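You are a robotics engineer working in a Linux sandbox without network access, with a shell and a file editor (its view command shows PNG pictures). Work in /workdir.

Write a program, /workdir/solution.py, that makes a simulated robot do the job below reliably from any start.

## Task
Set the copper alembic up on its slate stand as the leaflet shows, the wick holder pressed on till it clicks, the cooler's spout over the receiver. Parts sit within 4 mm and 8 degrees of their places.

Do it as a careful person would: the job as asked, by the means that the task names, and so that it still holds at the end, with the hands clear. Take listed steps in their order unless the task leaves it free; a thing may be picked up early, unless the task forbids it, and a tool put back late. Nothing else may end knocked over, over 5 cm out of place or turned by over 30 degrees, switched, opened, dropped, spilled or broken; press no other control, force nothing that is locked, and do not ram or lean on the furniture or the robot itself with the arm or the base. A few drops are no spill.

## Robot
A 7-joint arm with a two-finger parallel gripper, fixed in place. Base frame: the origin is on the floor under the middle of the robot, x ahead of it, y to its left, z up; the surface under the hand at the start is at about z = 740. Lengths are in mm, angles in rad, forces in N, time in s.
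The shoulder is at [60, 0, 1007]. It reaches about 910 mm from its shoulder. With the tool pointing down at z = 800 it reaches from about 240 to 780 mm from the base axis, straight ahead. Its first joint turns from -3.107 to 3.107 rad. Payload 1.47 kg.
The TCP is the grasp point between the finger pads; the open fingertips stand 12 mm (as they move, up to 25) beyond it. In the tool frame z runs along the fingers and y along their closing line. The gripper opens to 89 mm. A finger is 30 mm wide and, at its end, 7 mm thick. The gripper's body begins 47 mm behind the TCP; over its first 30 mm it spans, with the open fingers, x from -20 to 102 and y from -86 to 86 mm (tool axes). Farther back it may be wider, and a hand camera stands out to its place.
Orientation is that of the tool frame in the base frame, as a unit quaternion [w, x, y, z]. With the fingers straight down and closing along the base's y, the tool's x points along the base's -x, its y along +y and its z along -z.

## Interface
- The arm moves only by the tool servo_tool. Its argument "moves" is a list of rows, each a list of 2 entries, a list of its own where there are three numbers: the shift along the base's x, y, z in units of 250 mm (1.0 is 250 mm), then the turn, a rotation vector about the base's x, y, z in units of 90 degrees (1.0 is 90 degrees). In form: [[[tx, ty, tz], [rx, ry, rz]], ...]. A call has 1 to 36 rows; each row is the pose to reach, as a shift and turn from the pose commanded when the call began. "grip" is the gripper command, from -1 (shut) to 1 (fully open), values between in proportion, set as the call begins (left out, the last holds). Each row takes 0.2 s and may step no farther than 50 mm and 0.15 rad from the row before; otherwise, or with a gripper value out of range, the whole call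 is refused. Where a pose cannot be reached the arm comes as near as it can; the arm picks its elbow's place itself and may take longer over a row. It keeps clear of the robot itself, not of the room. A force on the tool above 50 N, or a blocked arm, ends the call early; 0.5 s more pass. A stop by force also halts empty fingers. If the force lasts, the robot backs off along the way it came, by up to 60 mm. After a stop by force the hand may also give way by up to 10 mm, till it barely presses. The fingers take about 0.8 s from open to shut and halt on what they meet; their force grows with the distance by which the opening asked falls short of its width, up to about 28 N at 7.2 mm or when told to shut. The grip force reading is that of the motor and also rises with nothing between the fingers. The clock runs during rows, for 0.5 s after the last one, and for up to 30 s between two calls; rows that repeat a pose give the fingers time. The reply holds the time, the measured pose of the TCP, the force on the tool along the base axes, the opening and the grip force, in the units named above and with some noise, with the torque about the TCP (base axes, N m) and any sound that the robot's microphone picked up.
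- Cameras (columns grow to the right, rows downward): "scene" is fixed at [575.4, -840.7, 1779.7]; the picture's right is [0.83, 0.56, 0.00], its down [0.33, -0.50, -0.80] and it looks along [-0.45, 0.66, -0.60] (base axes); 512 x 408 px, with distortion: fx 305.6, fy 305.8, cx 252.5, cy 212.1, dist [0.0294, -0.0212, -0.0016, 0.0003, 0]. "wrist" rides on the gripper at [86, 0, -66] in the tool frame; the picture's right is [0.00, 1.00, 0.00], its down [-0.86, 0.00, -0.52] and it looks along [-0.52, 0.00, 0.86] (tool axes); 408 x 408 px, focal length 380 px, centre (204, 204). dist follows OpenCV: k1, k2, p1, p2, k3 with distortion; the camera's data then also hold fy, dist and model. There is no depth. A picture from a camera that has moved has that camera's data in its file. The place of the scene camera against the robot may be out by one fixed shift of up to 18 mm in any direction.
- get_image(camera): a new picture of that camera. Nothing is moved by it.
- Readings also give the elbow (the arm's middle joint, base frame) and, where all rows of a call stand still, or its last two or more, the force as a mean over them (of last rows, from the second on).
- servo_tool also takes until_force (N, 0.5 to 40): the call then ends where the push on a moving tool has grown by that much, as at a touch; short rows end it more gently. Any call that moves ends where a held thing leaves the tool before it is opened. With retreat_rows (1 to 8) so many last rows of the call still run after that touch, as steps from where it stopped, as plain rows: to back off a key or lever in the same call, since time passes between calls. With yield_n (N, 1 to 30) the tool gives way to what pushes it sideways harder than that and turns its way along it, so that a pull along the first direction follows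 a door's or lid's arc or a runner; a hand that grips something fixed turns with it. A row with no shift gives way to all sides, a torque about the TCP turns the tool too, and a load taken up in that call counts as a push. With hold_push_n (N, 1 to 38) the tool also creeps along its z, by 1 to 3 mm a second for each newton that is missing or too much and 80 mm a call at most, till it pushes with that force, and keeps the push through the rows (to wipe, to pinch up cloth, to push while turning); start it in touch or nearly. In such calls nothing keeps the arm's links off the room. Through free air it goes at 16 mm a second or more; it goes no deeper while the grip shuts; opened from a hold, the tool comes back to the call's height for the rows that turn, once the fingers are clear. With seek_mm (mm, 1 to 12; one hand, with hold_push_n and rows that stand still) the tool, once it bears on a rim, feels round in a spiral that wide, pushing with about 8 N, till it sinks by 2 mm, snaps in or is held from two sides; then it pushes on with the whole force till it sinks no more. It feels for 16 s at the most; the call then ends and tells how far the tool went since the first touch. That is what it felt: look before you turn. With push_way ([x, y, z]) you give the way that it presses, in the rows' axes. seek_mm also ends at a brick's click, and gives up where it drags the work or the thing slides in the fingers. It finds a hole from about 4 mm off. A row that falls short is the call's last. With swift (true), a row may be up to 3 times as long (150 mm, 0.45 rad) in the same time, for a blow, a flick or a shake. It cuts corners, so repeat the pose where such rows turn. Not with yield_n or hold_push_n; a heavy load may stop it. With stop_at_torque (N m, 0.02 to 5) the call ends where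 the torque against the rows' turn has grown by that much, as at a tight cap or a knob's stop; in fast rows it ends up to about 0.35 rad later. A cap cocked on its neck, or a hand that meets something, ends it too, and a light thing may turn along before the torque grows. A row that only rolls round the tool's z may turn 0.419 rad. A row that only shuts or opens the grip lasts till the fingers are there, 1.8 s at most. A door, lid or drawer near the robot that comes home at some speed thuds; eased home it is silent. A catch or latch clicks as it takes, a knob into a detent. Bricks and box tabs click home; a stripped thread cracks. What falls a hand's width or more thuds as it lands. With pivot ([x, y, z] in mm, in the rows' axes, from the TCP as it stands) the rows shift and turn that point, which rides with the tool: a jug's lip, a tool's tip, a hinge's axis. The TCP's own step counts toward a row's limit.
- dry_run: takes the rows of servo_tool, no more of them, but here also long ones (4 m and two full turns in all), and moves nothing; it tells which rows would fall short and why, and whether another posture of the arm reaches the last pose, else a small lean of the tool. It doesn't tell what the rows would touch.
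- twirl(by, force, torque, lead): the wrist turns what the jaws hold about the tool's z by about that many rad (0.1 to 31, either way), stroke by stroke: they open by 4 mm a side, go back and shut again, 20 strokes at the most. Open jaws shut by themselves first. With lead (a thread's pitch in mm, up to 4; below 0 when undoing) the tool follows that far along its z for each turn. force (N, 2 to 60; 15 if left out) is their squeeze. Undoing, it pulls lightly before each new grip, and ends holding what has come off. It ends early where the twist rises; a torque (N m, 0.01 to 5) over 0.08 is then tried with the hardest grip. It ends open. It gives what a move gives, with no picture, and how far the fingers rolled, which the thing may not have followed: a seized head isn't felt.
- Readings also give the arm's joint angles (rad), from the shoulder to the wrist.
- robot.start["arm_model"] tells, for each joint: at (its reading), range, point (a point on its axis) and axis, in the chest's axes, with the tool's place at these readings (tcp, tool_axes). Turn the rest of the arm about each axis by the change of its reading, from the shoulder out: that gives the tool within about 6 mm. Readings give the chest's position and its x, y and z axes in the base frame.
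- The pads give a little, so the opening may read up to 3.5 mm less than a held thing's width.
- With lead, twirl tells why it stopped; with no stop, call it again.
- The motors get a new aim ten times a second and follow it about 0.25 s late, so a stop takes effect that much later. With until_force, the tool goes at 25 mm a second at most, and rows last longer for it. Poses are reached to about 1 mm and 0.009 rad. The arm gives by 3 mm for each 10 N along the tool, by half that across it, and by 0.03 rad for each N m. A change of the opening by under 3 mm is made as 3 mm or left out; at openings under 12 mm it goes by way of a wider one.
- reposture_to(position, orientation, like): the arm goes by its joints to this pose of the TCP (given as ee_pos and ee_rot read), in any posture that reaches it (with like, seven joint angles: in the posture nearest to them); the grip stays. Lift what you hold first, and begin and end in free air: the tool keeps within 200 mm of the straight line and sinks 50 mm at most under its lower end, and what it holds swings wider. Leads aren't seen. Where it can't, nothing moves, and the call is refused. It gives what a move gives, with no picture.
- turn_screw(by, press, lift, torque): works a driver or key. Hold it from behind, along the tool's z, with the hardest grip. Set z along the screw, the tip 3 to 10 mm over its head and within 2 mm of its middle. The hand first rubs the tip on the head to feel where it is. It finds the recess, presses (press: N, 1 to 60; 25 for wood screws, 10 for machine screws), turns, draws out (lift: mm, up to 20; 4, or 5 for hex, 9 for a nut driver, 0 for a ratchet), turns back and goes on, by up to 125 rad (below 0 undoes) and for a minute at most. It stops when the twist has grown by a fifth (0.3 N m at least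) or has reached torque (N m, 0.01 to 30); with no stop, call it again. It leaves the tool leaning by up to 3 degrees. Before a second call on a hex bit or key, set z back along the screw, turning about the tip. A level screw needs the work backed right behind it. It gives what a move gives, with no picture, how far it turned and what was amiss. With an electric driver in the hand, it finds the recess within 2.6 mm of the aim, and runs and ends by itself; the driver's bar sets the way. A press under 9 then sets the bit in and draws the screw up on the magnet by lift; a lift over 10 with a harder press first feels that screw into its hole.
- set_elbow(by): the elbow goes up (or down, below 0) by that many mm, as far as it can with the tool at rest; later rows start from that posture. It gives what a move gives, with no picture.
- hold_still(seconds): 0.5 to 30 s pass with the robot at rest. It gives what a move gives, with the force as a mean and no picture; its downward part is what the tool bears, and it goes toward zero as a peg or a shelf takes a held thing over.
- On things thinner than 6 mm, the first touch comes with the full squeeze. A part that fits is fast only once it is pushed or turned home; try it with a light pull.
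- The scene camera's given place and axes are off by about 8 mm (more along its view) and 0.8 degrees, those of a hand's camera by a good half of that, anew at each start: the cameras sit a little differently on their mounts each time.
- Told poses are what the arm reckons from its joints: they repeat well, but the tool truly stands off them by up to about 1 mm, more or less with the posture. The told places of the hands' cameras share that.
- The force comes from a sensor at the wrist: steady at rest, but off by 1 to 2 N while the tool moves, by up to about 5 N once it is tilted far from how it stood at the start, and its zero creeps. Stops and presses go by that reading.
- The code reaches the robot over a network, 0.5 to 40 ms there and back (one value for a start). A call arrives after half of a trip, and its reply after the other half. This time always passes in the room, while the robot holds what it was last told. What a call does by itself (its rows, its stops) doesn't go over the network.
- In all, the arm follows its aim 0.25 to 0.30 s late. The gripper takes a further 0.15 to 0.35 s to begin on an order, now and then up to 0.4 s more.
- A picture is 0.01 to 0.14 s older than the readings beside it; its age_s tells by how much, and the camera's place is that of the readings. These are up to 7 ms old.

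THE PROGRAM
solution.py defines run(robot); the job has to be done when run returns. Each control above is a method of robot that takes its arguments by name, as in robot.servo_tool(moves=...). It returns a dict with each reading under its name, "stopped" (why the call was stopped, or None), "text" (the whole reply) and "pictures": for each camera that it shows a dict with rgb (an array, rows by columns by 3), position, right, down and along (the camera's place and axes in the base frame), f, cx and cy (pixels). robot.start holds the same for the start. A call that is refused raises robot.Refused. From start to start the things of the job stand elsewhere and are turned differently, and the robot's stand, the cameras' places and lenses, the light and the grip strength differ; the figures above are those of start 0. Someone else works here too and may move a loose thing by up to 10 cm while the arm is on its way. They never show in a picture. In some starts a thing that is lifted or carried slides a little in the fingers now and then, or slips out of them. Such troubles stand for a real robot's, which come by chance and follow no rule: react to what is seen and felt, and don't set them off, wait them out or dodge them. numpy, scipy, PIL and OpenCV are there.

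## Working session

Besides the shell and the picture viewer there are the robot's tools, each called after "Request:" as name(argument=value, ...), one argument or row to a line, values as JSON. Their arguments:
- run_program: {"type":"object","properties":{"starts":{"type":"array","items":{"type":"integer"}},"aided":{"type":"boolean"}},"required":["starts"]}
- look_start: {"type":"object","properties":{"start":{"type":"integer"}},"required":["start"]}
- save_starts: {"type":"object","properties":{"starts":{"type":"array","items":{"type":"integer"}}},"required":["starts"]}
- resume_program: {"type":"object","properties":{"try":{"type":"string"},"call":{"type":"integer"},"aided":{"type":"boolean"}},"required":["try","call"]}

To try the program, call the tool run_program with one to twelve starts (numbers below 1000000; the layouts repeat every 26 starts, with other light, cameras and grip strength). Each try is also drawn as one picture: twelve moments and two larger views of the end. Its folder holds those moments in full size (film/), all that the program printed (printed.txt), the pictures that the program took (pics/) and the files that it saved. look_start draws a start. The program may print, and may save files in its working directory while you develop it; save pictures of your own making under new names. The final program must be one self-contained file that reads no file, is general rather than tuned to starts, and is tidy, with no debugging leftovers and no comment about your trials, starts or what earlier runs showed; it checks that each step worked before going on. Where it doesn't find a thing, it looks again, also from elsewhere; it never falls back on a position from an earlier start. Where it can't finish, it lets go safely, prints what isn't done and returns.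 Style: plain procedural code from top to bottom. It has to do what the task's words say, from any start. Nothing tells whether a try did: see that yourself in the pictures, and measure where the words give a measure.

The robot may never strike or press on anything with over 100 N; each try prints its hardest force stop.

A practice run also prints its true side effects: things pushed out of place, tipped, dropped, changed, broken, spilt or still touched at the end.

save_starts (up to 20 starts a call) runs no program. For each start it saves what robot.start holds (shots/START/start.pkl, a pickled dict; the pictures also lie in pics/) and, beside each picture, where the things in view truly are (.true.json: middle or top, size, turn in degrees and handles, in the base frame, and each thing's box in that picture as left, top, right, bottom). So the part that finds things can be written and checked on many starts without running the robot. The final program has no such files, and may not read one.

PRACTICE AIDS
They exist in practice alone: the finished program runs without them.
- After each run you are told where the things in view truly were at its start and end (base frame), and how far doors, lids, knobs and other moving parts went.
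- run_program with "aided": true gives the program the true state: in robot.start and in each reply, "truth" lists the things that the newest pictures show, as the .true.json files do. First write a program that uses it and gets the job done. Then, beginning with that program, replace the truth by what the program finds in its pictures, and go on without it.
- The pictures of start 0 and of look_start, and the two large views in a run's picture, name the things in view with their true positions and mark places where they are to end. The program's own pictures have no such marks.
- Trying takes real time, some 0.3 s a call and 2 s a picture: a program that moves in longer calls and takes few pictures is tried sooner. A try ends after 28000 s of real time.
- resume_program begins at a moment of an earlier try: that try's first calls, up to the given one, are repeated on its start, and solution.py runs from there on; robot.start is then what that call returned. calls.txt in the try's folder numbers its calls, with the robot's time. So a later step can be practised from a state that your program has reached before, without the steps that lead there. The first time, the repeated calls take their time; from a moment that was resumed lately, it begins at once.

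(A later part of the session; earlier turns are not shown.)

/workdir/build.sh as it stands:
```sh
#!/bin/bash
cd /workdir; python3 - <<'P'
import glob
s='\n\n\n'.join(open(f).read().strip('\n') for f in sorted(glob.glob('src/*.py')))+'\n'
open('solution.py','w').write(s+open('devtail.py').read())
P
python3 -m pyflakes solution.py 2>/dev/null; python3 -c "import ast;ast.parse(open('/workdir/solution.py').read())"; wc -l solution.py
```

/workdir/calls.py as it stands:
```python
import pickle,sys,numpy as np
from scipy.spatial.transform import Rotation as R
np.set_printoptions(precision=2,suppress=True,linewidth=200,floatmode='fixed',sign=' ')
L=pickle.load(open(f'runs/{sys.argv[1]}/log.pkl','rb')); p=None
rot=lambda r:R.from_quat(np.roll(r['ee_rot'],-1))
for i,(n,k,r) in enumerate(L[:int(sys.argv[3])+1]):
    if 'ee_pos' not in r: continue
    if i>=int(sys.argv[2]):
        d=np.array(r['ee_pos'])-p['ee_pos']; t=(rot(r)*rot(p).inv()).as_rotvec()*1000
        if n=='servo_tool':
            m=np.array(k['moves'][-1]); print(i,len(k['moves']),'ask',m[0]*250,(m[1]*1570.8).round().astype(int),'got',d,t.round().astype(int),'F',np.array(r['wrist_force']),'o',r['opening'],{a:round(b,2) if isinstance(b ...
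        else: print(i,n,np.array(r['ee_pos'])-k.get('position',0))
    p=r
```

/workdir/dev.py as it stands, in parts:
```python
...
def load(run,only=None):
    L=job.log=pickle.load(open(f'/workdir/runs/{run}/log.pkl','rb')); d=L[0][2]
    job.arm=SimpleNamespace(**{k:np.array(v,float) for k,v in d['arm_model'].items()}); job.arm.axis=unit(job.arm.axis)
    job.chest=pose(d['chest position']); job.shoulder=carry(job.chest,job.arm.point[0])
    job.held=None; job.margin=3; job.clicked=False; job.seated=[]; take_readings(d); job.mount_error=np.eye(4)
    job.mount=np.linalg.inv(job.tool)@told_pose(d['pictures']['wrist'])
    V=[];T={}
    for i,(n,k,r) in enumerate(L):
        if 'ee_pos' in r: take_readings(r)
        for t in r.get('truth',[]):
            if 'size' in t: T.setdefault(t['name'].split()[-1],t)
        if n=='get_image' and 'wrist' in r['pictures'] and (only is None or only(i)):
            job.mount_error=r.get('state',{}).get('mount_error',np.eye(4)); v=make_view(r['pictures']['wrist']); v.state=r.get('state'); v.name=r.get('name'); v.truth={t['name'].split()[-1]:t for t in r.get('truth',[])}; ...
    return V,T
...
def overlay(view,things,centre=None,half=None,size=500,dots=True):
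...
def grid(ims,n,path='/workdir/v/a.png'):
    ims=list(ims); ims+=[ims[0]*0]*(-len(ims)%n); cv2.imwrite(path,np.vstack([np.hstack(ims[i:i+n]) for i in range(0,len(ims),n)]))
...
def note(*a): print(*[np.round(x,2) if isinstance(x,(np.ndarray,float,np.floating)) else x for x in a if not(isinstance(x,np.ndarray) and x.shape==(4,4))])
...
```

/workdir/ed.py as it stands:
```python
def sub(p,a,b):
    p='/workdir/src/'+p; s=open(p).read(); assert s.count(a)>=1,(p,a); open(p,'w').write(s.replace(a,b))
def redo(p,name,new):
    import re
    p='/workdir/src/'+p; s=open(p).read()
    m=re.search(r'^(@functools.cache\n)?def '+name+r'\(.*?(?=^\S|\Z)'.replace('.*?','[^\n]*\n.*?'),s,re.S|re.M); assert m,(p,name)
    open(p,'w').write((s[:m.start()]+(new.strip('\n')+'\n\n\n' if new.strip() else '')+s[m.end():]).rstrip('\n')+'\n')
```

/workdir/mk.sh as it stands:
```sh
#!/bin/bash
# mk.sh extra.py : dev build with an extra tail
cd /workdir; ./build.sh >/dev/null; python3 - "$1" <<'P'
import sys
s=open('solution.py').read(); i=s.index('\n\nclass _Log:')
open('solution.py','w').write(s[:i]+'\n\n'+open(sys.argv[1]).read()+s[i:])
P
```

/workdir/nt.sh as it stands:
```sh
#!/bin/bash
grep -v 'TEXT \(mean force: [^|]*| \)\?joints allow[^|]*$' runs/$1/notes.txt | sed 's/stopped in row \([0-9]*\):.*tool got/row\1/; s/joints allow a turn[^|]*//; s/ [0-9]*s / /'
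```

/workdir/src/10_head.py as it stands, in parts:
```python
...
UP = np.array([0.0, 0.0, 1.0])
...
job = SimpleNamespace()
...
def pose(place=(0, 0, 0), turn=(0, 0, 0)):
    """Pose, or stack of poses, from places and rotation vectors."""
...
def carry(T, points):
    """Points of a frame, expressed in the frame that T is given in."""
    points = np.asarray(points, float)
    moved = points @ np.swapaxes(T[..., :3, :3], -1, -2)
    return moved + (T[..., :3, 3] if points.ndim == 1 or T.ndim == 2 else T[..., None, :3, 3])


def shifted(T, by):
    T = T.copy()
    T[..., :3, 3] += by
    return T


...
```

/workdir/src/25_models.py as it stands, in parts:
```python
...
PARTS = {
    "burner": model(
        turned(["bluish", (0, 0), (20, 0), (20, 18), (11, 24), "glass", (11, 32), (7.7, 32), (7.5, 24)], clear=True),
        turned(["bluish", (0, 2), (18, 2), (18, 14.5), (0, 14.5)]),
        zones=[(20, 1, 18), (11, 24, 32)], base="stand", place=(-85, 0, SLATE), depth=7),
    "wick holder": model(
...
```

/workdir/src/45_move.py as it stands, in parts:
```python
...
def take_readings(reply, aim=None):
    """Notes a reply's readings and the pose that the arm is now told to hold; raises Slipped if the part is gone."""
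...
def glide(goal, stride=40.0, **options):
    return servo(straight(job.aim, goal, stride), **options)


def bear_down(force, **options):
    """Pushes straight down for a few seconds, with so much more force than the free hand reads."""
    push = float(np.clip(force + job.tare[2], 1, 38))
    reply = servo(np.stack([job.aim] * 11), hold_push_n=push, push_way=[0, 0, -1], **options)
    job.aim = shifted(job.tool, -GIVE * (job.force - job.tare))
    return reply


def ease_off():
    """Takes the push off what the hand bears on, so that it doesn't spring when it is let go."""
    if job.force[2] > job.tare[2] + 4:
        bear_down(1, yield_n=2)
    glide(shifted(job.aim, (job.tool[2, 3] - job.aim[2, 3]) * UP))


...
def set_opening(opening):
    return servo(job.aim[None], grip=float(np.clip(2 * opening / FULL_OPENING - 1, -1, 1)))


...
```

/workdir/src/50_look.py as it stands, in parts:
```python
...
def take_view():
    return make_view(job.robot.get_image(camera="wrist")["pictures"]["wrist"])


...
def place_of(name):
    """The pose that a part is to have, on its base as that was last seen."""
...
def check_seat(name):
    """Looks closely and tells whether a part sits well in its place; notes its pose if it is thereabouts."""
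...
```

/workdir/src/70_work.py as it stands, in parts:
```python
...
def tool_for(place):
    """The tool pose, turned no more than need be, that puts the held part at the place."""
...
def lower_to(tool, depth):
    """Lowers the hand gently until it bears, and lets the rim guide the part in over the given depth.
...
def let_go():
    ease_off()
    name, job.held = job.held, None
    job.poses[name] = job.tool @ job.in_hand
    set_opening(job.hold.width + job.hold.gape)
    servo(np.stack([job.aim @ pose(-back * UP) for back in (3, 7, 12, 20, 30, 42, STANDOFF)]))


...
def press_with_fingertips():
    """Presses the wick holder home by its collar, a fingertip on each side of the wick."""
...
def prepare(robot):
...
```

Request:
run_program(
  starts=[36,37,39,30],
  aided=true,
)

```text
start 36: the program ran to its end; ended at 176 s after 105 calls; force stops 0; side effects: none; picture: runs/021_start36/film.png
truly, at the start (base frame, mm): glass spirit burner middle [344.0, 291.0, 768.0], turned 133.0 degrees; slotted iron stove middle [261.0, 410.0, 784.0], turned -45.0 degrees; round copper boiler middle [256.0, 561.0, 793.0], turned -104.0 degrees; copper herb column middle [143.0, 436.0, 774.0], turned -102.0 degrees; packed herb insert middle [484.0, 513.0, 778.0], turned 168.0 degrees; copper onion dome middle [236.0, 749.0, 763.0], turned -155.0 degrees; blue banded receiver middle [382.0, 246.0, 777.0], turned -138.0 degrees; spouted copper cooler middle [698.0, 254.0, 789.0], turned -53.0 degrees; copper cooling coil middle [657.0, 12.0, 792.0], turned -164.0 degrees; swan neck pipe middle [544.0, 410.0, 817.0], turned -45.0 degrees; slate alembic stand middle [474.0, 347.0, 801.0], turned -45.0 degrees; alembic parts board middle [467.0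, 340.0, 789.0], turned -45.0 degrees
truly, at the end (base frame, mm): glass spirit burner middle [414.0, 407.0, 786.0], turned 164.0 degrees; slotted iron stove middle [261.0, 410.0, 784.0], turned -45.0 degrees; round copper boiler middle [256.0, 561.0, 793.0], turned -104.0 degrees; copper herb column middle [143.0, 436.0, 774.0], turned -102.0 degrees; packed herb insert middle [484.0, 513.0, 778.0], turned 168.0 degrees; copper onion dome middle [236.0, 749.0, 763.0], turned -155.0 degrees; blue banded receiver middle [382.0, 246.0, 777.0], turned -138.0 degrees; spouted copper cooler middle [698.0, 254.0, 789.0], turned -53.0 degrees; copper cooling coil middle [657.0, 12.0, 792.0], turned -164.0 degrees; swan neck pipe middle [544.0, 410.0, 817.0], turned -45.0 degrees; brass wick holder middle [452.0, 618.0, 750.0], turned 118.0 degrees; slate alembic stand middle [474.0, 347.0, 801.0], turned -45.0 degrees; alembic parts board middle [467.0, 340.0, 789.0], turned -45.0 degrees; alembic leaflet middle [651.0, 623.0, 873.0], turned -38.0 degrees
CRASH

start 37: the program ran to its end; ended at 206 s after 118 calls; force stops 1, the hardest at 50 N; side effects: none; picture: runs/021_start37/film.png
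truly, at the start (base frame, mm): glass spirit burner middle [463.0, 197.0, 763.0], turned 21.0 degrees; slotted iron stove middle [332.0, 410.0, 784.0], turned -45.0 degrees; round copper boiler middle [232.0, 467.0, 793.0], turned -65.0 degrees; copper herb column middle [322.0, 562.0, 781.0], turned 42.0 degrees; packed herb insert middle [512.0, 508.0, 778.0], turned -128.0 degrees; copper onion dome middle [384.0, 599.0, 785.0], turned -45.0 degrees; blue banded receiver middle [610.0, 114.0, 777.0], turned -28.0 degrees; spouted copper cooler middle [667.0, 16.0, 789.0], turned -128.0 degrees; copper cooling coil middle [745.0, 149.0, 804.0], turned 133.0 degrees; swan neck pipe middle [615.0, 410.0, 817.0], turned -45.0 degrees
truly, at the end (base frame, mm): glass spirit burner middle [485.0, 408.0, 786.0], turned 40.0 degrees; slotted iron stove middle [332.0, 410.0, 784.0], turned -45.0 degrees; round copper boiler middle [232.0, 467.0, 793.0], turned -65.0 degrees; copper herb column middle [322.0, 562.0, 781.0], turned 42.0 degrees; packed herb insert middle [512.0, 508.0, 778.0], turned -128.0 degrees; copper onion dome middle [384.0, 599.0, 785.0], turned -45.0 degrees; blue banded receiver middle [610.0, 114.0, 777.0], turned -28.0 degrees; spouted copper cooler middle [667.0, 16.0, 789.0], turned -128.0 degrees; copper cooling coil middle [745.0, 150.0, 804.0], turned 133.0 degrees; swan neck pipe middle [615.0, 410.0, 817.0], turned -45.0 degrees; brass wick holder middle [486.0, 408.0, 806.0], turned 154.0 degrees; slate alembic stand middle [545.0, 347.0, 801.0], turned -45.0 degrees; alembic parts board middle [537.0, 340.0, 789.0], turned -45.0 degrees; alembic leaflet middle [782.0, 594.0, 873.0], turned -60.0 degrees

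start 39: the program ran to its end; ended at 213 s after 120 calls; force stops 0; side effects: none; picture: runs/021_start39/film.png
truly, at the start (base frame, mm): glass spirit burner middle [386.0, 135.0, 764.0], turned 27.0 degrees; slotted iron stove middle [190.0, 349.0, 784.0], turned 50.0 degrees; round copper boiler middle [194.0, 508.0, 793.0], turned -118.0 degrees; copper herb column middle [262.0, 429.0, 781.0], turned -132.0 degrees; packed herb insert middle [404.0, 525.0, 778.0], turned 41.0 degrees; copper onion dome middle [394.0, 765.0, 763.0], turned 128.0 degrees; blue banded receiver middle [300.0, 260.0, 777.0], turned -60.0 degrees; spouted copper cooler middle [614.0, 175.0, 789.0], turned 164.0 degrees; copper cooling coil middle [684.0, 111.0, 804.0], turned 49.0 degrees; swan neck pipe middle [509.0, 375.0, 817.0], turned -45.0 degrees; brass wick holder middle [266.0, 315.0, 763.0], turned -31.0 degrees; slate alembic stand middle [438.0, 311.0, 801.0], turned -45.0 degrees; alembic parts board middle [431.0, 304.0, 789.0], turned -45.0 degrees; alembic leaflet middle [612.0, 579.0, 873.0], turned -42.0 degrees
truly, at the end (base frame, mm): glass spirit burner middle [378.0, 372.0, 786.0], turned 45.0 degrees; slotted iron stove middle [190.0, 349.0, 784.0], turned 50.0 degrees; round copper boiler middle [194.0, 508.0, 793.0], turned -118.0 degrees; copper herb column middle [262.0, 429.0, 781.0], turned -132.0 degrees; packed herb insert middle [404.0, 525.0, 778.0], turned 41.0 degrees; copper onion dome middle [394.0, 765.0, 763.0], turned 128.0 degrees; blue banded receiver middle [300.0, 260.0, 777.0], turned -60.0 degrees; spouted copper cooler middle [614.0, 175.0, 789.0], turned 164.0 degrees; copper cooling coil middle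 [684.0, 111.0, 804.0], turned 49.0 degrees; swan neck pipe middle [509.0, 375.0, 817.0], turned -45.0 degrees; brass wick holder middle [555.0, 246.0, 782.0], turned -8.0 degrees; slate alembic stand middle [438.0, 311.0, 801.0], turned -45.0 degrees; alembic parts board middle [431.0, 304.0, 789.0], turned -45.0 degrees; alembic leaflet middle [612.0, 579.0, 873.0], turned -42.0 degrees
CRASH

start 30: the program ran to its end; ended at 188 s after 112 calls; force stops 0; side effects: none; picture: runs/021_start30/film.png
truly, at the start (base frame, mm): glass spirit burner middle [219.0, 325.0, 768.0], turned 158.0 degrees; slotted iron stove middle [285.0, 492.0, 784.0], turned -76.0 degrees; round copper boiler middle [162.0, 423.0, 793.0], turned -90.0 degrees; copper herb column middle [328.0, 407.0, 781.0], turned -45.0 degrees; packed herb insert middle [385.0, 470.0, 778.0], turned -45.0 degrees; copper onion dome middle [237.0, 664.0, 762.0], turned 46.0 degrees; blue banded receiver middle [614.0, -51.0, 777.0], turned -110.0 degrees; spouted copper cooler middle [722.0, 187.0, 789.0], turned 99.0 degrees; copper cooling coil middle [666.0, 82.0, 804.0], turned -112.0 degrees; swan neck pipe middle [544.0, 340.0, 817.0], turned -45.0 degrees; brass wick holder middle [435.0, 442.0, 763.0], turned -137.0 degrees; slate alembic stand middle [474.0, 276.0, 801.0], turned -45.0 degrees; alembic parts board middle [467.0, 269.0, 789.0], turned -45.0 degrees
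truly, at the end (base frame, mm): glass spirit burner middle [413.0, 336.0, 786.0], turned 142.0 degrees; slotted iron stove middle [285.0, 492.0, 784.0], turned -76.0 degrees; round copper boiler middle [162.0, 423.0, 793.0], turned -90.0 degrees; copper herb column middle [328.0, 407.0, 781.0], turned -45.0 degrees; packed herb insert middle [385.0, 470.0, 778.0], turned -45.0 degrees; blue banded receiver middle [614.0, -51.0, 777.0], turned -110.0 degrees; spouted copper cooler middle [722.0, 187.0, 789.0], turned 99.0 degrees; copper cooling coil middle [666.0, 82.0, 804.0], turned -112.0 degrees; swan neck pipe middle [544.0, 340.0, 817.0], turned -45.0 degrees; brass wick holder middle [413.0, 336.0, 806.0], turned 133.0 degrees; slate alembic stand middle [474.0, 276.0, 801.0], turned -45.0 degrees; alembic parts board middle [467.0, 269.0, 789.0], turned -45.0 degrees; alembic leaflet middle [725.0, 524.0, 873.0], turned -47.0 degrees
```

```bash
cd /workdir && for s in 36 39 37 30; do echo "== $s"; ./nt.sh 021_start$s | sed -n '/wick holder plan/,$p' | grep -v '^ \|^Traceback' | cut -c1-150; done; python3 calls.py 021_start37 94 112; python3 calls.py 021_start30 86 106
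```

```text
== 36
71 wick holder plan True 2.26 22 17 <[422.8 552.9 784.3] t168.8> <[0.02 0.03 33.5] t168.7>
74 wick holder before the grip 0.48 0.48 <[422.7 553.0 750.9] t0.0>
77 wick holder gripped 22.0 22 [0.20 -0.10 0.30]
79 wick holder in hand 0.48 [-0.11 -0.17 -0.06] [-0.00 -0.00 0.00]
81 wick holder in hand 0.45 [-0.02 -0.09 0.02] [-0.00 0.00 0.00]
81 wick holder base seen 0.34 [-0.33 -0.07 0.00]
85 wick holder lowered True [0.46 0.29 7.5] [-0.20 -0.50 1.40] [-0.20 0.00 0.10]
86 wick holder bore [0.46 0.09 6.7] [0.02 -0.25 0.04] [0.50 -1.10 4.80]
87 wick holder bore [0.46 0.19 6.7] [0.02 -0.25 0.04] [0.60 -1.00 4.80]
88 pressed 10 [0.10 -0.20 -0.80] [-1.00 -1.00 9.2]
89 pressed 15 [0.00 -0.10 -1.30] [-1.20 -0.70 15.7]
90 pressed 20 [-0.20 0.00 -1.40] [-1.00 -1.70 19.6]
91 pressed 20 [-0.20 0.00 -1.50] [-2.60 -1.90 21.5]
98 fingertips [0.33 0.07 -5.6]
105 wick holder checked 0.27 [0.08 -0.06 -5.4] 0.13 0
<run_path>.Trouble: the wick holder isn't to be found
== 39
84 wick holder plan True 2.17 22 17 <[261.1 315.9 784.8] t180.0> <[-4.85 1.20 33.0] t180.0>
89 wick holder before the grip 0.43 0.43 <[266.0 314.8 751.7] t0.0>
92 wick holder gripped 22.0 22 [0.20 0.30 0.10]
94 wick holder in hand 0.47 [0.07 -0.21 0.03] [-0.00 -0.02 -0.00]
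96 wick holder in hand 0.46 [0.03 -0.02 0.02] [-0.00 -0.01 -0.00]
96 wick holder base seen 0.32 [0.07 0.10 0.00]
100 wick holder lowered True [0.35 0.90 6.1] [0.00 0.20 1.50] [0.10 0.10 -0.10]
101 wick holder bore [0.55 0.80 5.4] [0.10 -0.10 0.00] [-0.40 -0.30 4.70]
102 wick holder bore [0.55 0.80 5.4] [0.10 -0.10 0.00] [-0.30 -0.30 4.60]
103 pressed 10 [-0.30 0.20 -0.80] [-0.20 -0.70 10.3]
104 pressed 15 [-0.20 0.10 -0.90] [-0.90 -0.30 14.7]
105 pressed 20 [-0.30 -0.40 -1.70] [-0.60 -0.30 18.6]
106 pressed 20 [-0.30 -0.40 -1.80] [-1.00 -0.80 20.3]
113 fingertips [-0.13 0.06 -4.68]
120 wick holder checked 0.23 [-0.60 -0.42 -6.3] 0.56 0
<run_path>.Trouble: the wick holder isn't to be found
== 37
80 wick holder plan True 2.27 22 17 <[420.5 645.0 786.0] t168.8> <[0.02 0.03 33.5] t168.7>
83 wick holder before the grip 0.46 0.46 <[420.4 645.0 752.5] t0.0>
86 wick holder gripped 21.6 22 [-0.10 -0.10 -0.20]
88 wick holder in hand 0.49 [0.04 0.00 0.09] [0.00 0.00 -0.00]
90 wick holder in hand 0.49 [0.02 -0.01 0.05] [-0.00 -0.00 -0.00]
90 wick holder base seen 0.36 [-0.01 0.08 0.00]
94 wick holder lowered True [0.31 0.33 7.2] [0.00 -0.10 1.30] [-0.10 -0.20 -0.40]
95 wick holder bore [0.51 0.63 6.3] [-0.01 -0.14 0.01] [0.40 -0.30 4.20]
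96 wick holder bore [0.51 0.73 6.1] [-0.01 -0.14 0.01] [0.60 -0.30 4.10]
97 pressed 10 [0.50 0.30 -0.70] [-0.70 -0.50 9.0]
98 pressed 15 [0.60 0.40 -0.90] [-0.70 -1.20 15.1]
99 pressed 20 [0.80 0.50 -1.00] [-1.10 -0.70 18.5]
100 pressed 20 [0.80 0.50 -1.10] [0.30 0.40 17.8]
107 fingertips [0.18 0.34 6.1]
108 pressed 10 [1.50 1.20 0.20] [-1.30 -0.90 10.2]
109 pressed 16 [1.50 1.20 -0.20] [-0.80 -0.10 14.9]
110 pressed 22 [0.40 0.30 -1.80] [-2.10 -1.50 20.8]
111 STOPPED servo_tool stopped in row 7: the force on the tool passed its limit at 50 N (the readings are from after the stop); the commanded pose is 
111 TEXT heard: snap | stops so far: 1, the hardest at 50 N | stopped in row 7: the force on the tool passed its limit at 50 N (the readings are from 
111 pressed 28 [-2.40 -2.30 -6.5] [-1.80 -1.20 2.90]
112 TEXT stops so far: 1, the hardest at 50 N
113 TEXT stops so far: 1, the hardest at 50 N
114 TEXT stops so far: 1, the hardest at 50 N
115 TEXT stops so far: 1, the hardest at 50 N
117 TEXT stops so far: 1, the hardest at 50 N
118 wick holder checked 0.48 [-0.05 2.51 0.33] 0.73 0
== 30
74 wick holder plan True 2.31 22 17 <[434.3 442.2 785.1] t168.8> <[0.02 -0.02 33.5] t168.7>
77 wick holder before the grip 0.47 0.47 <[434.4 442.2 751.8] t0.0>
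80 wick holder gripped 22.0 22 [-0.40 0.40 -0.90]
82 wick holder in hand 0.47 [-0.19 0.13 -0.13] [-0.00 0.01 0.00]
84 wick holder in hand 0.45 [-0.03 -0.04 0.03] [0.01 0.00 -0.00]
84 wick holder base seen 0.36 [-0.25 -0.57 0.01]
88 wick holder lowered True [0.11 0.56 7.4] [-0.30 0.80 1.00] [-0.40 0.80 -0.50]
89 wick holder bore [0.41 0.86 6.5] [-0.27 -0.00 -0.21] [-0.70 0.40 5.1]
90 wick holder bore [0.51 0.96 6.4] [-0.27 -0.00 -0.21] [0.00 0.80 3.50]
91 pressed 10 [0.20 0.10 -0.70] [-1.20 1.10 8.5]
92 pressed 15 [0.40 0.50 -1.20] [-1.10 -0.20 13.5]
93 pressed 20 [0.30 0.30 -3.00] [-0.50 0.20 16.6]
94 pressed 20 [0.50 0.50 -3.50] [-1.00 -0.40 18.8]
101 fingertips [0.62 1.29 5.7]
102 pressed 10 [1.00 1.20 -0.60] [-0.30 1.60 10.4]
103 pressed 16 [1.50 1.30 -1.70] [-1.10 0.70 16.8]
104 TEXT heard: snap
104 pressed 22 [1.70 1.80 -5.6] [-1.10 -0.90 22.1]
112 wick holder checked 0.47 [0.06 -0.16 0.02] 0.04 0
94 13 ask [  0.00   0.00 -18.50] [ 0  0  0] got [ 0.60  0.20 -4.30] [ 3 -1  0] F [ 0.00 -0.10  1.30] o 21.6 {'until_force': 3.5} STOP
95 11 ask [ 0.00  0.00  0.00] [ 0  0  0] got [ 0.20  0.30 -0.90] [ 0  0  0] F [ 0.40 -0.30  4.20] o 21.6 {'hold_push_n': 4.6, 'push_way': [0, 0, -1], 'yield_n': 1} 
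96 11 ask [ 0.00  0.00  0.00] [ 0  0  0] got [ 0.00  0.10 -0.20] [ 0  0  0] F [ 0.60 -0.30  4.10] o 21.6 {'hold_push_n': 4.6, 'push_way': [0, 0, -1], 'yield_n': 1} 
97 11 ask [ 0.00  0.00  0.00] [ 0  0  0] got [ 0.50  0.30 -0.70] [ 4 -5  3] F [-0.70 -0.50  9.00] o 21.6 {'hold_push_n': 9.6, 'push_way': [0, 0, -1], 'yield_n': 1.6} 
98 11 ask [ 0.00  0.00  0.00] [ 0  0  0] got [ 0.10  0.10 -0.20] [ 4 -5 -2] F [-0.70 -1.20 15.10] o 21.6 {'hold_push_n': 14.6, 'push_way': [0, 0, -1], 'yield_n': 1.6} 
99 11 ask [ 0.00  0.00  0.00] [ 0  0  0] got [ 0.20  0.10 -0.10] [ 4 -5  0] F [-1.10 -0.70 18.50] o 21.6 {'hold_push_n': 19.6, 'push_way': [0, 0, -1], 'yield_n': 2.0} 
100 11 ask [ 0.00  0.00  0.00] [ 0  0  0] got [ 0.00  0.00 -0.10] [ 1 -2 -2] F [  0.30   0.40  17.80] o 21.6 {'hold_push_n': 19.6, 'push_way': [0, 0, -1], 'yield_n': 2.0} 
101 11 ask [ 0.00  0.00  0.00] [ 0  0  0] got [-3.20 -3.10  1.60] [-17  17   1] F [ 0.40  0.70  0.40] o 21.6 {'hold_push_n': 1.0, 'push_way': [0, 0, -1], 'yield_n': 2} 
102 1 ask [ 0.00  0.00  0.24] [ 0  0  0] got [ 0.00  0.10  0.00] [ 0  0  0] F [ 0.50  0.40 -0.10] o 21.6 {} 
103 1 ask [ 0.00  0.00  0.00] [ 0  0  0] got [ 0.00  0.00 -0.10] [ 0  0  0] F [ 0.10  0.10 -0.40] o 38.4 {'grip': -0.12} 
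104 7 ask [-7.23 -7.88 53.95] [ 0  0  0] got [-7.60 -7.80 53.90] [ 0  0  0] F [ 0.00  0.00 -0.50] o 38.4 {} 
105 reposture_to [-0.32  0.14  0.11]
106 1 ask [ 0.00  0.00  0.00] [ 0  0  0] got [ 0.00  0.00 -0.20] [ 0  0  0] F [-0.10  0.10 -0.30] o 9.2 {'grip': -0.77} 
107 20 ask [  0.00   0.00 -40.00] [ 0  0  0] got [  0.50   0.20 -28.80] [ 0  0  0] F [-0.10  0.10  0.50] o 9.2 {'until_force': 3.5} STOP
108 11 ask [ 0.00  0.00  0.00] [ 0  0  0] got [ 1.50  1.20  0.20] [ 5 -7  0] F [-1.30 -0.90 10.20] o 9.2 {'hold_push_n': 9.7, 'push_way': [0, 0, -1], 'yield_n': 1.6} 
109 11 ask [ 0.00  0.00  0.00] [ 0  0  0] got [ 0.00  0.00 -0.40] [ 6 -4  2] F [-0.80 -0.10 14.90] o 9.2 {'hold_push_n': 15.7, 'push_way': [0, 0, -1], 'yield_n': 1.6} 
110 11 ask [ 0.00  0.00  0.00] [ 0  0  0] got [-1.10 -0.90 -1.60] [ 1 -2 -2] F [-2.10 -1.50 20.80] o 9.6 {'hold_push_n': 21.7, 'push_way': [0, 0, -1], 'yield_n': 2.2} 
111 11 ask [ 0.00  0.00  0.00] [ 0  0  0] got [-2.80 -2.60 -4.70] [-4  5  0] F [-1.80 -1.20  2.90] o 9.2 {'hold_push_n': 27.7, 'push_way': [0, 0, -1], 'yield_n': 2.8} STOP
112 1 ask [ 0.00  0.00  0.96] [ 0  0  0] got [ 0.20  0.10 -0.10] [ 0  0  0] F [-0.20  0.00  0.40] o 9.2 {} 
86 3 ask [  0.00   0.00 -19.00] [ 0  0  0] got [  0.10   0.10 -18.80] [-1  2  0] F [-0.30  0.80 -0.50] o 22.0 {'until_force': 4} 
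87 1 ask [ 0.03 -0.09  0.00] [ 0  0  0] got [ 0.20  0.20  0.10] [ 0  0  0] F [-0.30  0.70 -0.70] o 22.0 {} 
88 13 ask [  0.00   0.00 -18.50] [ 0  0  0] got [-0.10  0.00 -4.50] [ 0  0  0] F [-0.30  0.80  1.00] o 22.0 {'until_force': 3.5} STOP
89 11 ask [ 0.00  0.00  0.00] [ 0  0  0] got [ 0.30  0.30 -0.90] [ 1 -2  0] F [-0.70  0.40  5.10] o 22.0 {'hold_push_n': 4.5, 'push_way': [0, 0, -1], 'yield_n': 1} 
90 11 ask [ 0.00  0.00  0.00] [ 0  0  0] got [ 0.10  0.10 -0.10] [ 0  0  0] F [ 0.00  0.80  3.50] o 22.0 {'hold_push_n': 4.5, 'push_way': [0, 0, -1], 'yield_n': 1} 
91 11 ask [ 0.00  0.00  0.00] [ 0  0  0] got [ 0.20  0.10 -0.70] [ 5 -2  2] F [-1.20  1.10  8.50] o 22.0 {'hold_push_n': 9.5, 'push_way': [0, 0, -1], 'yield_n': 1.6} 
92 11 ask [ 0.00  0.00  0.00] [ 0  0  0] got [ 0.20  0.40 -0.50] [ 1 -4 -2] F [-1.10 -0.20 13.50] o 22.0 {'hold_push_n': 14.5, 'push_way': [0, 0, -1], 'yield_n': 1.6} 
93 11 ask [ 0.00  0.00  0.00] [ 0  0  0] got [-0.10 -0.20 -1.80] [ 6 -9  1] F [-0.50  0.20 16.60] o 22.0 {'hold_push_n': 19.5, 'push_way': [0, 0, -1], 'yield_n': 2.0} 
94 11 ask [ 0.00  0.00  0.00] [ 0  0  0] got [ 0.20  0.20 -0.50] [ 0  0  0] F [-1.00 -0.40 18.80] o 22.0 {'hold_push_n': 19.5, 'push_way': [0, 0, -1], 'yield_n': 2.0} 
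95 11 ask [ 0.00  0.00  0.00] [ 0  0  0] got [-2.40 -2.30  2.10] [-9 12  1] F [ 1.40  1.80  1.40] o 22.0 {'hold_push_n': 1.0, 'push_way': [0, 0, -1], 'yield_n': 2} 
96 1 ask [ 0.00  0.00  0.57] [ 0  0  0] got [-0.10  0.00  0.20] [-1  2  0] F [ 0.70  1.40  0.60] o 22.0 {} 
97 1 ask [ 0.00  0.00  0.00] [ 0  0  0] got [ 0.10  0.10  0.00] [ 0  0  0] F [-0.10  0.80 -0.10] o 38.4 {'grip': -0.12} 
98 7 ask [  7.32   7.52  53.99] [ 0  0  0] got [  6.70   7.10  53.30] [ 0  0  0] F [-0.30  0.60 -0.30] o 38.4 {} 
99 reposture_to [ 0.12  0.29  0.19]
100 1 ask [ 0.00  0.00  0.00] [ 0  0  0] got [ 0.20  0.40  0.00] [ 0  0  0] F [ 0.00  0.70 -0.40] o 9.2 {'grip': -0.77} 
101 20 ask [  0.00   0.00 -40.00] [ 0  0  0] got [  0.30   0.60 -29.50] [ 1 -2  0] F [ 0.60  0.90  1.00] o 9.2 {'until_force': 3.5} STOP
102 11 ask [ 0.00  0.00  0.00] [ 0  0  0] got [ 1.00  1.20 -0.60] [ 9 -5  2] F [-0.30  1.60 10.40] o 9.2 {'hold_push_n': 9.6, 'push_way': [0, 0, -1], 'yield_n': 1.6} 
103 11 ask [ 0.00  0.00  0.00] [ 0  0  0] got [ 0.50  0.10 -1.10] [-3  3  0] F [-1.10  0.70 16.80] o 9.2 {'hold_push_n': 15.6, 'push_way': [0, 0, -1], 'yield_n': 1.6} 
104 11 ask [ 0.00  0.00  0.00] [ 0  0  0] got [ 0.20  0.50 -3.90] [-3  1 -2] F [-1.10 -0.90 22.10] o 9.2 {'hold_push_n': 21.6, 'push_way': [0, 0, -1], 'yield_n': 2.2} 
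105 11 ask [ 0.00  0.00  0.00] [ 0  0  0] got [-2.70 -3.00  0.40] [-10  13   0] F [ 0.30  0.80  0.20] o 9.2 {'hold_push_n': 1.0, 'push_way': [0, 0, -1], 'yield_n': 2} 
106 1 ask [ 0.00  0.00  0.18] [ 0  0  0] got [ 0.00  0.00  0.00] [ 0  0  0] F [ 0.10  0.60 -0.10] o 9.2 {} 
```

```bash
cd /workdir && cat > x_res.py <<'E'
def resume(robot, run, call):
    import pickle
    L = pickle.load(open('/workdir/runs/%s/log.pkl' % run, 'rb'))
    real = robot.start
    robot.start = L[0][2]; prepare(robot); robot.start = real
    robot.log[0] = ('start', {}, L[0][2])
    for k, v in L[call + 1][2]['state'].items(): setattr(job, k, v)
    held, job.held = job.held, None
    take_readings(L[call][2]); job.held = held; job.tare = job.force
    if held: job.grip_width = job.opening
E
cat x_res.py > x1.py; cat >> x1.py <<'E'
def run(robot):
    resume(robot, '021_start36', 81)
    take_view()
    tool = tool_for(place_of("wick holder"))
    glide(shifted(tool, 30.5 * UP))
    lower_to(tool, 6.5); take_view()
    for push in (10, 15, 20):
        bear_down(push, yield_n=max(0.1 * push, 1.6)); note("pressed", push, job.tool[:3, 3] - tool[:3, 3], job.force); take_view()
    ease_off(); note("eased", job.tool[:3, 3] - tool[:3, 3], job.force); take_view()
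    job.held = None
    set_opening(39); take_view()
    glide(job.aim @ pose(-20 * UP), 5); take_view()
E
./mk.sh x1.py
```

```text
(no output)
```

Request:
resume_program(
  try="021_start36",
  call=81,
  aided=true,
)

```text
start 36: the program ran to its end; ended at 131 s after 0 calls; force stops 0; side effects: alembic wick is still touched; picture: runs/022_start36/film.png
truly, at the start (base frame, mm): glass spirit burner middle [344.0, 291.0, 768.0], turned 133.0 degrees; slotted iron stove middle [261.0, 410.0, 784.0], turned -45.0 degrees; round copper boiler middle [256.0, 561.0, 793.0], turned -104.0 degrees; copper herb column middle [143.0, 436.0, 774.0], turned -102.0 degrees; packed herb insert middle [484.0, 513.0, 778.0], turned 168.0 degrees; copper onion dome middle [236.0, 749.0, 763.0], turned -155.0 degrees; blue banded receiver middle [382.0, 246.0, 777.0], turned -138.0 degrees; spouted copper cooler middle [698.0, 254.0, 789.0], turned -53.0 degrees; copper cooling coil middle [657.0, 12.0, 792.0], turned -164.0 degrees; swan neck pipe middle [544.0, 410.0, 817.0], turned -45.0 degrees; slate alembic stand middle [474.0, 347.0, 801.0], turned -45.0 degrees; alembic parts board middle [467.0, 340.0, 789.0], turned -45.0 degrees
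truly, at the end (base frame, mm): glass spirit burner middle [414.0, 407.0, 786.0], turned 164.0 degrees; slotted iron stove middle [261.0, 410.0, 784.0], turned -45.0 degrees; round copper boiler middle [256.0, 561.0, 793.0], turned -104.0 degrees; copper herb column middle [143.0, 436.0, 774.0], turned -102.0 degrees; packed herb insert middle [484.0, 513.0, 778.0], turned 168.0 degrees; copper onion dome middle [236.0, 749.0, 763.0], turned -155.0 degrees; blue banded receiver middle [382.0, 246.0, 777.0], turned -138.0 degrees; spouted copper cooler middle [698.0, 254.0, 789.0], turned -53.0 degrees; copper cooling coil middle [657.0, 12.0, 792.0], turned -164.0 degrees; swan neck pipe middle [544.0, 410.0, 817.0], turned -45.0 degrees; brass wick holder middle [414.0, 407.0, 837.0], turned -106.0 degrees; slate alembic stand middle [474.0, 347.0, 801.0], turned -45.0 degrees; alembic parts board middle [467.0, 340.0, 789.0], turned -45.0 degrees; alembic leaflet middle [651.0, 623.0, 873.0], turned -38.0 degrees
CRASH
```

```bash
cd /workdir && tail -8 runs/022_start36/notes.txt
```

```text
    ~~~~~~^^^^^^^^^^^^^^^^^^^^^^^^^^
  File "solution.py", line 1874, in resume
    take_readings(L[call][2]); job.held = held; job.tare = job.force
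    ~~~~~~~~~~~~~^^^^^^^^^^^^
  File "solution.py", line 1024, in take_readings
    w, x, y, z = reply["ee_rot"]
                 ~~~~~^^^^^^^^^^
KeyError: 'ee_rot'
```

```bash
cd /workdir && sed -i "s/take_readings(L\[call\]\[2\])/take_readings([r for n, k, r in L[:call + 1] if 'ee_rot' in r][-1])/" x_res.py x1.py && ./mk.sh x1.py
```

```text
(no output)
```

Request:
resume_program(
  try="021_start36",
  call=81,
  aided=true,
)

```text
start 36: the program ran to its end; ended at 156 s after 21 calls; force stops 0; side effects: none; picture: runs/023_start36/film.png
truly, at the start (base frame, mm): glass spirit burner middle [344.0, 291.0, 768.0], turned 133.0 degrees; slotted iron stove middle [261.0, 410.0, 784.0], turned -45.0 degrees; round copper boiler middle [256.0, 561.0, 793.0], turned -104.0 degrees; copper herb column middle [143.0, 436.0, 774.0], turned -102.0 degrees; packed herb insert middle [484.0, 513.0, 778.0], turned 168.0 degrees; copper onion dome middle [236.0, 749.0, 763.0], turned -155.0 degrees; blue banded receiver middle [382.0, 246.0, 777.0], turned -138.0 degrees; spouted copper cooler middle [698.0, 254.0, 789.0], turned -53.0 degrees; copper cooling coil middle [657.0, 12.0, 792.0], turned -164.0 degrees; swan neck pipe middle [544.0, 410.0, 817.0], turned -45.0 degrees; slate alembic stand middle [474.0, 347.0, 801.0], turned -45.0 degrees; alembic parts board middle [467.0, 340.0, 789.0], turned -45.0 degrees
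truly, at the end (base frame, mm): glass spirit burner middle [413.0, 406.0, 786.0], turned 165.0 degrees; slotted iron stove middle [261.0, 410.0, 784.0], turned -45.0 degrees; round copper boiler middle [256.0, 561.0, 793.0], turned -104.0 degrees; copper herb column middle [143.0, 436.0, 774.0], turned -102.0 degrees; packed herb insert middle [484.0, 513.0, 778.0], turned 168.0 degrees; copper onion dome middle [236.0, 749.0, 763.0], turned -155.0 degrees; blue banded receiver middle [382.0, 246.0, 777.0], turned -138.0 degrees; spouted copper cooler middle [698.0, 254.0, 789.0], turned -53.0 degrees; copper cooling coil middle [657.0, 12.0, 792.0], turned -164.0 degrees; swan neck pipe middle [544.0, 410.0, 817.0], turned -45.0 degrees; slate alembic stand middle [474.0, 347.0, 801.0], turned -45.0 degrees; alembic parts board middle [467.0, 340.0, 789.0], turned -45.0 degrees; alembic leaflet middle [651.0, 623.0, 873.0], turned -38.0 degrees
```

```bash
cd /workdir && ./nt.sh 023_start36; python3 calls.py 023_start36 1 21; python3 - <<'P'
exec(open('dev.py').read())
V,T=load('023_start36'); ims=[]
for v in V:
    b=v.state['poses']['burner']; job.mount_error=v.state['mount_error']
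    im=overlay(v,[(PARTS['burner'],b)],carry(b,[0,0,32]),38,400); cv2.putText(im,str(v.call),(5,20),0,.7,(0,0,255),2); ims.append(im)
    print(v.call,{k:t.get('middle') for k,t in v.truth.items() if k in('holder','burner')})
grid(ims,4)
P
```

```text
5 wick holder lowered True [0.23 0.31 7.8] [-0.20 -0.80 0.90] [-0.20 0.00 0.00]
6 wick holder bore [0.33 0.01 6.7] [0.17 -0.31 0.04] [-0.20 -0.80 4.70]
7 wick holder bore [0.43 0.01 6.4] [0.17 -0.31 0.04] [-0.20 -0.80 4.70]
9 pressed 10 [0.53 0.21 5.8] [-0.40 -2.20 10.1]
11 pressed 15 [0.53 0.01 5.7] [-1.00 -1.00 15.4]
13 pressed 20 [0.13 0.11 5.3] [-1.00 -1.90 19.4]
16 eased [-2.57 -3.09 8.7] [0.40 0.70 1.50]
2 1 ask [ 0.27  0.39 -0.21] [ 1  1  0] got [   0.60  249.40 -205.70] [  232   100 -2323] F [-0.20  0.00  0.00] o 22.0 {} 
3 3 ask [  0.00   0.00 -19.00] [ 0  0  0] got [  0.20   0.50 -19.00] [ 0  0  0] F [-0.20 -0.60  0.10] o 22.0 {'until_force': 4} 
4 1 ask [-0.07 -0.23  0.00] [ 0  0  0] got [ 0.10  0.00  0.20] [ 0  0  0] F [-0.30 -0.50  0.10] o 22.0 {} 
5 13 ask [  0.00   0.00 -18.50] [ 0  0  0] got [ 0.00 -0.20 -3.60] [ 0  0  0] F [-0.20 -0.80  0.90] o 22.0 {'until_force': 3.5} STOP
6 11 ask [ 0.00  0.00  0.00] [ 0  0  0] got [ 0.10 -0.30 -1.10] [ 4 -5  1] F [-0.20 -0.80  4.70] o 22.0 {'hold_push_n': 5.0, 'push_way': [0, 0, -1], 'yield_n': 1} 
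7 11 ask [ 0.00  0.00  0.00] [ 0  0  0] got [ 0.10  0.00 -0.30] [ 0  0  0] F [-0.20 -0.80  4.70] o 22.0 {'hold_push_n': 5.0, 'push_way': [0, 0, -1], 'yield_n': 1} 
9 11 ask [ 0.00  0.00  0.00] [ 0  0  0] got [ 0.10  0.20 -0.60] [ 1 -2  0] F [-0.40 -2.20 10.10] o 22.0 {'hold_push_n': 10.0, 'push_way': [0, 0, -1], 'yield_n': 1.6} 
11 11 ask [ 0.00  0.00  0.00] [ 0  0  0] got [ 0.00 -0.20 -0.10] [ 6 -4  2] F [-1.00 -1.00 15.40] o 22.0 {'hold_push_n': 15.0, 'push_way': [0, 0, -1], 'yield_n': 1.6} 
13 11 ask [ 0.00  0.00  0.00] [ 0  0  0] got [-0.40  0.10 -0.40] [ 4 -5  1] F [-1.00 -1.90 19.40] o 22.0 {'hold_push_n': 20.0, 'push_way': [0, 0, -1], 'yield_n': 2.0} 
15 11 ask [ 0.00  0.00  0.00] [ 0  0  0] got [-2.70 -3.30  3.20] [-14  13  -1] F [ 0.60  0.80  2.30] o 22.0 {'hold_push_n': 1.0, 'push_way': [0, 0, -1], 'yield_n': 2} 
16 1 ask [ 0.00  0.00  0.69] [ 0  0  0] got [ 0.00  0.10  0.20] [ 0  0 -3] F [ 0.40  0.70  1.50] o 22.0 {} 
18 1 ask [ 0.00  0.00  0.00] [ 0  0  0] got [ 0.00 -0.10  0.00] [ 0  0  0] F [-0.10 -0.10  0.40] o 39.1 {'grip': -0.12} 
20 4 ask [-2.70 -2.89 19.60] [ 0  0  0] got [-2.70 -2.70 19.50] [ 0  0  3] F [-0.20 -0.30  0.00] o 39.1 {} 
1 {'burner': None, 'holder': None}
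8 {'burner': None, 'holder': None}
10 {'burner': None, 'holder': None}
12 {'burner': None, 'holder': None}
14 {'burner': None, 'holder': None}
17 {'burner': None, 'holder': None}
19 {'burner': None}
21 {'burner': None}
```

View /workdir/v/a.png

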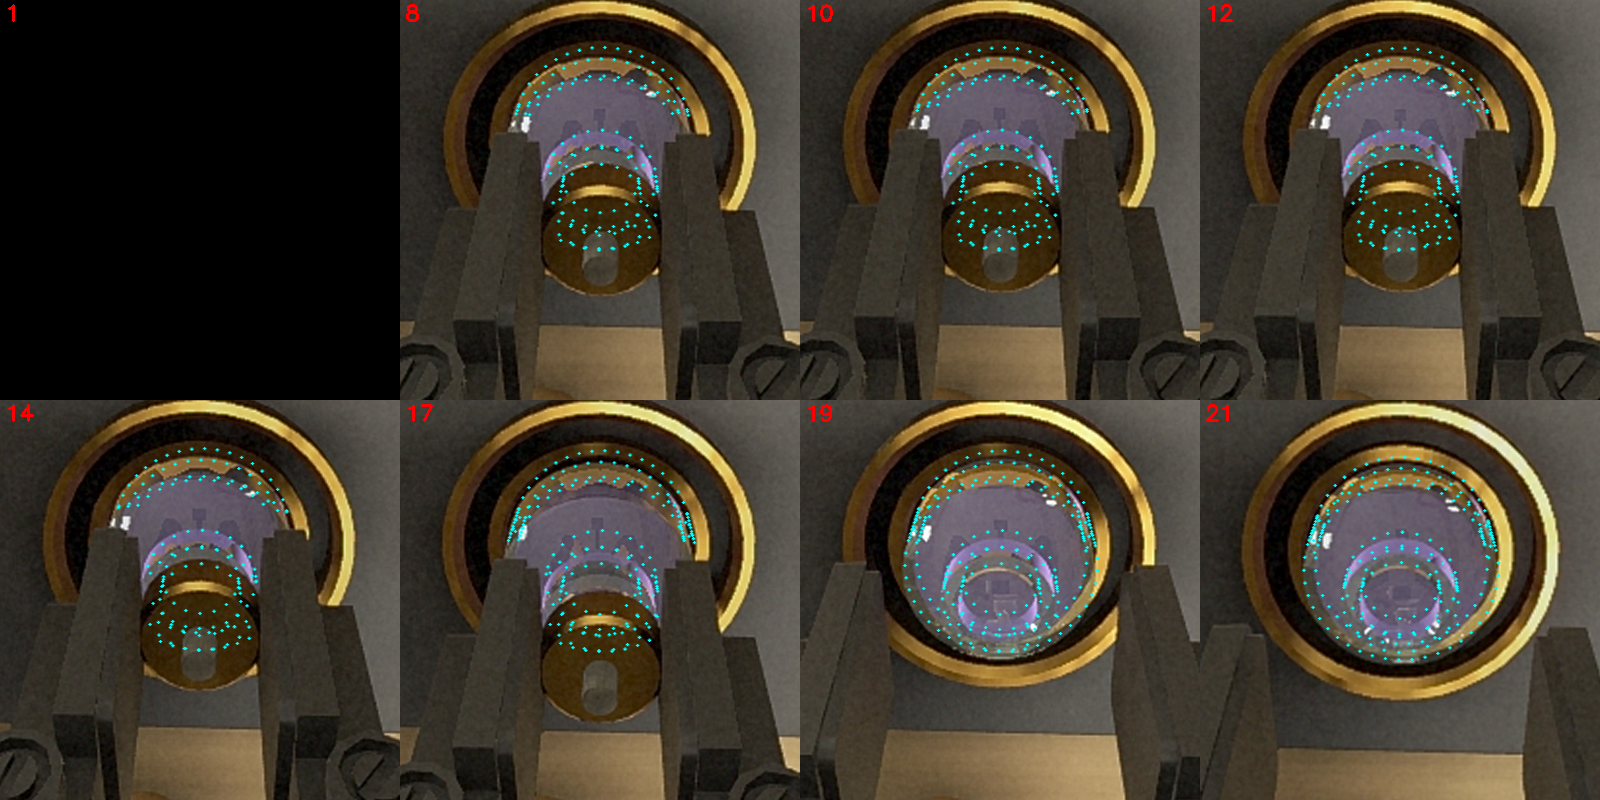

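```bash
cd /workdir && python3 - <<'P'
import pickle
L=pickle.load(open('runs/023_start36/log.pkl','rb'))
for i in (5,13): print([l for l in L[i][2]['text'].split('\n') if len(l)>60 and 'joint' not in l and 'axes' not in l])
exec(open('ed.py').read())
redo('45_move.py','ease_off','''
def ease_off():
    """Takes the push off what the hand bears on. A stop at the least force leaves the arm slack where it stands;
    drawn back under load, it would drag the part sideways."""
    if job.force[2] > job.tare[2] + 3:
        glide(shifted(job.aim, -4 * UP), 0.5, until_force=0.5)
        job.aim = job.tool
    glide(shifted(job.aim, (job.tool[2, 3] - job.aim[2, 3]) * UP))
''')
P
cat x_res.py > x1.py; cat >> x1.py <<'E'
def run(robot):
    resume(robot, '021_start36', 81)
    job.aim = job.tool
    take_view()
    tool = tool_for(place_of("wick holder"))
    glide(shifted(tool, 30.5 * UP))
    lower_to(tool, 6.5); take_view()
    ease_off(); note("eased", job.tool[:3, 3] - tool[:3, 3], job.force); take_view()
    let_go(); take_view()
    press_with_fingertips(); take_view()
    check_seat("wick holder")
E
./mk.sh x1.py
```

```text
["stopped in row 6: the force on the tool changed by as much as was asked; the commanded pose now lies on the row's line, as far along as the tool got"]
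[]
```

Request:
resume_program(
  try="021_start36",
  call=81,
  aided=true,
)

```text
start 36: the program ran to its end; ended at 162 s after 26 calls; force stops 0; side effects: none; picture: runs/024_start36/film.png
truly, at the start (base frame, mm): glass spirit burner middle [344.0, 291.0, 768.0], turned 133.0 degrees; slotted iron stove middle [261.0, 410.0, 784.0], turned -45.0 degrees; round copper boiler middle [256.0, 561.0, 793.0], turned -104.0 degrees; copper herb column middle [143.0, 436.0, 774.0], turned -102.0 degrees; packed herb insert middle [484.0, 513.0, 778.0], turned 168.0 degrees; copper onion dome middle [236.0, 749.0, 763.0], turned -155.0 degrees; blue banded receiver middle [382.0, 246.0, 777.0], turned -138.0 degrees; spouted copper cooler middle [698.0, 254.0, 789.0], turned -53.0 degrees; copper cooling coil middle [657.0, 12.0, 792.0], turned -164.0 degrees; swan neck pipe middle [544.0, 410.0, 817.0], turned -45.0 degrees; slate alembic stand middle [474.0, 347.0, 801.0], turned -45.0 degrees; alembic parts board middle [467.0, 340.0, 789.0], turned -45.0 degrees
truly, at the end (base frame, mm): glass spirit burner middle [414.0, 407.0, 786.0], turned 163.0 degrees; slotted iron stove middle [261.0, 410.0, 784.0], turned -45.0 degrees; round copper boiler middle [256.0, 561.0, 793.0], turned -104.0 degrees; copper herb column middle [143.0, 436.0, 774.0], turned -102.0 degrees; packed herb insert middle [484.0, 513.0, 778.0], turned 168.0 degrees; copper onion dome middle [236.0, 749.0, 763.0], turned -155.0 degrees; blue banded receiver middle [382.0, 246.0, 777.0], turned -138.0 degrees; spouted copper cooler middle [698.0, 254.0, 789.0], turned -53.0 degrees; copper cooling coil middle [657.0, 12.0, 792.0], turned -164.0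 degrees; swan neck pipe middle [544.0, 410.0, 817.0], turned -45.0 degrees; brass wick holder middle [407.0, 410.0, 811.0], turned -106.0 degrees; slate alembic stand middle [474.0, 347.0, 801.0], turned -45.0 degrees; alembic parts board middle [467.0, 340.0, 789.0], turned -45.0 degrees; alembic leaflet middle [651.0, 623.0, 873.0], turned -38.0 degrees
```

```bash
cd /workdir && ./nt.sh 024_start36; python3 calls.py 024_start36 5 31
```

```text
5 wick holder lowered True [0.03 0.21 7.7] [0.10 -0.30 1.30] [-0.10 0.00 0.00]
6 wick holder bore [0.23 0.01 6.7] [0.02 -0.25 0.04] [-0.10 -0.60 4.80]
7 wick holder bore [0.23 0.01 6.7] [0.02 -0.25 0.04] [0.00 -0.50 4.70]
10 eased [-0.07 -0.09 7.4] [1.20 1.40 2.40]
18 fingertips [0.33 0.37 9.9]
26 wick holder checked 0.22 [0.16 -0.46 3.99] 0.54 0
5 13 ask [  0.00   0.00 -18.50] [ 0  0  0] got [ 0.00 -0.20 -3.40] [ 1 -2  0] F [ 0.10 -0.30  1.30] o 22.0 {'until_force': 3.5} STOP
6 11 ask [ 0.00  0.00  0.00] [ 0  0  0] got [ 0.20 -0.20 -1.00] [ 1 -2  1] F [-0.10 -0.60  4.80] o 22.0 {'hold_push_n': 5.0, 'push_way': [0, 0, -1], 'yield_n': 1} 
7 11 ask [ 0.00  0.00  0.00] [ 0  0  0] got [ 0.00  0.00  0.00] [ 0  0  0] F [ 0.00 -0.50  4.70] o 22.0 {'hold_push_n': 5.0, 'push_way': [0, 0, -1], 'yield_n': 1} 
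9 8 ask [ 0.00  0.00 -4.00] [ 0  0  0] got [ 0.00  0.00  0.50] [ 3 -1  0] F [ 0.00 -0.40  1.80] o 22.0 {'until_force': 0.5} STOP
10 1 ask [ 0.00  0.00  0.00] [ 0  0  0] got [-0.30 -0.10  0.20] [ 3 -1  0] F [ 1.20  1.40  2.40] o 22.0 {} 
12 1 ask [ 0.00  0.00  0.20] [ 0  0  0] got [-0.10 -0.20  0.00] [-3  1  0] F [ 1.10  1.40  2.70] o 22.0 {} 
13 1 ask [ 0.00  0.00  0.00] [ 0  0  0] got [-0.10 -0.20 -1.00] [-3 12  0] F [ 0.00  0.00  0.20] o 39.1 {'grip': -0.12} 
14 7 ask [-7.59 -8.14 53.86] [ 0  0  0] got [-7.50 -8.20 54.60] [ 1 -2  0] F [-0.10  0.00  0.30] o 39.1 {} 
16 reposture_to [ 0.23  0.17 -0.12]
17 1 ask [ 0.00  0.00  0.00] [ 0  0  0] got [ 0.20 -0.20  0.70] [ 0  0  0] F [-0.20 -0.10  0.20] o 10.5 {'grip': -0.77} 
18 20 ask [  0.00   0.00 -40.00] [ 0  0  0] got [ -0.10   0.40 -25.70] [-1  2  0] F [-0.40  0.40  0.90] o 10.5 {'until_force': 3.5} STOP
19 1 ask [ 0.00  0.00  0.08] [ 0  0  0] got [-0.10 -0.10  0.00] [ 0  0  0] F [-0.30  0.30  0.50] o 10.5 {} 
20 4 ask [  0.00   0.00  25.12] [ 0  0  0] got [-0.10 -0.50 25.50] [ 1 -2  0] F [ 0.20 -0.10  0.20] o 10.5 {} 
22 reposture_to [-0.18  0.58  0.59]
23 1 ask [ 0.00  0.00  0.00] [ 0  0  0] got [ 0.10 -0.10 -0.20] [-1  2 -2] F [-0.20 -0.10  0.10] o 88.3 {'grip': 1.0} 
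25 reposture_to [-0.11  0.08 -0.06]
```

```bash
cd /workdir && cat > pic.py <<'P'
exec(open('dev.py').read())
V,T=load(sys.argv[1]); ims=[]
for v in V[int(sys.argv[2]):int(sys.argv[3])]:
    b=v.state['poses']['burner']; job.mount_error=v.state['mount_error']
    im=overlay(v,[(PARTS['burner'],b)][:0],carry(b,[0,0,38]),30,400); cv2.putText(im,str(v.call),(5,20),0,.7,(0,0,255),2); ims.append(im)
grid(ims,3)
P
python3 pic.py 024_start36 1 7
```

```text
(no output)
```

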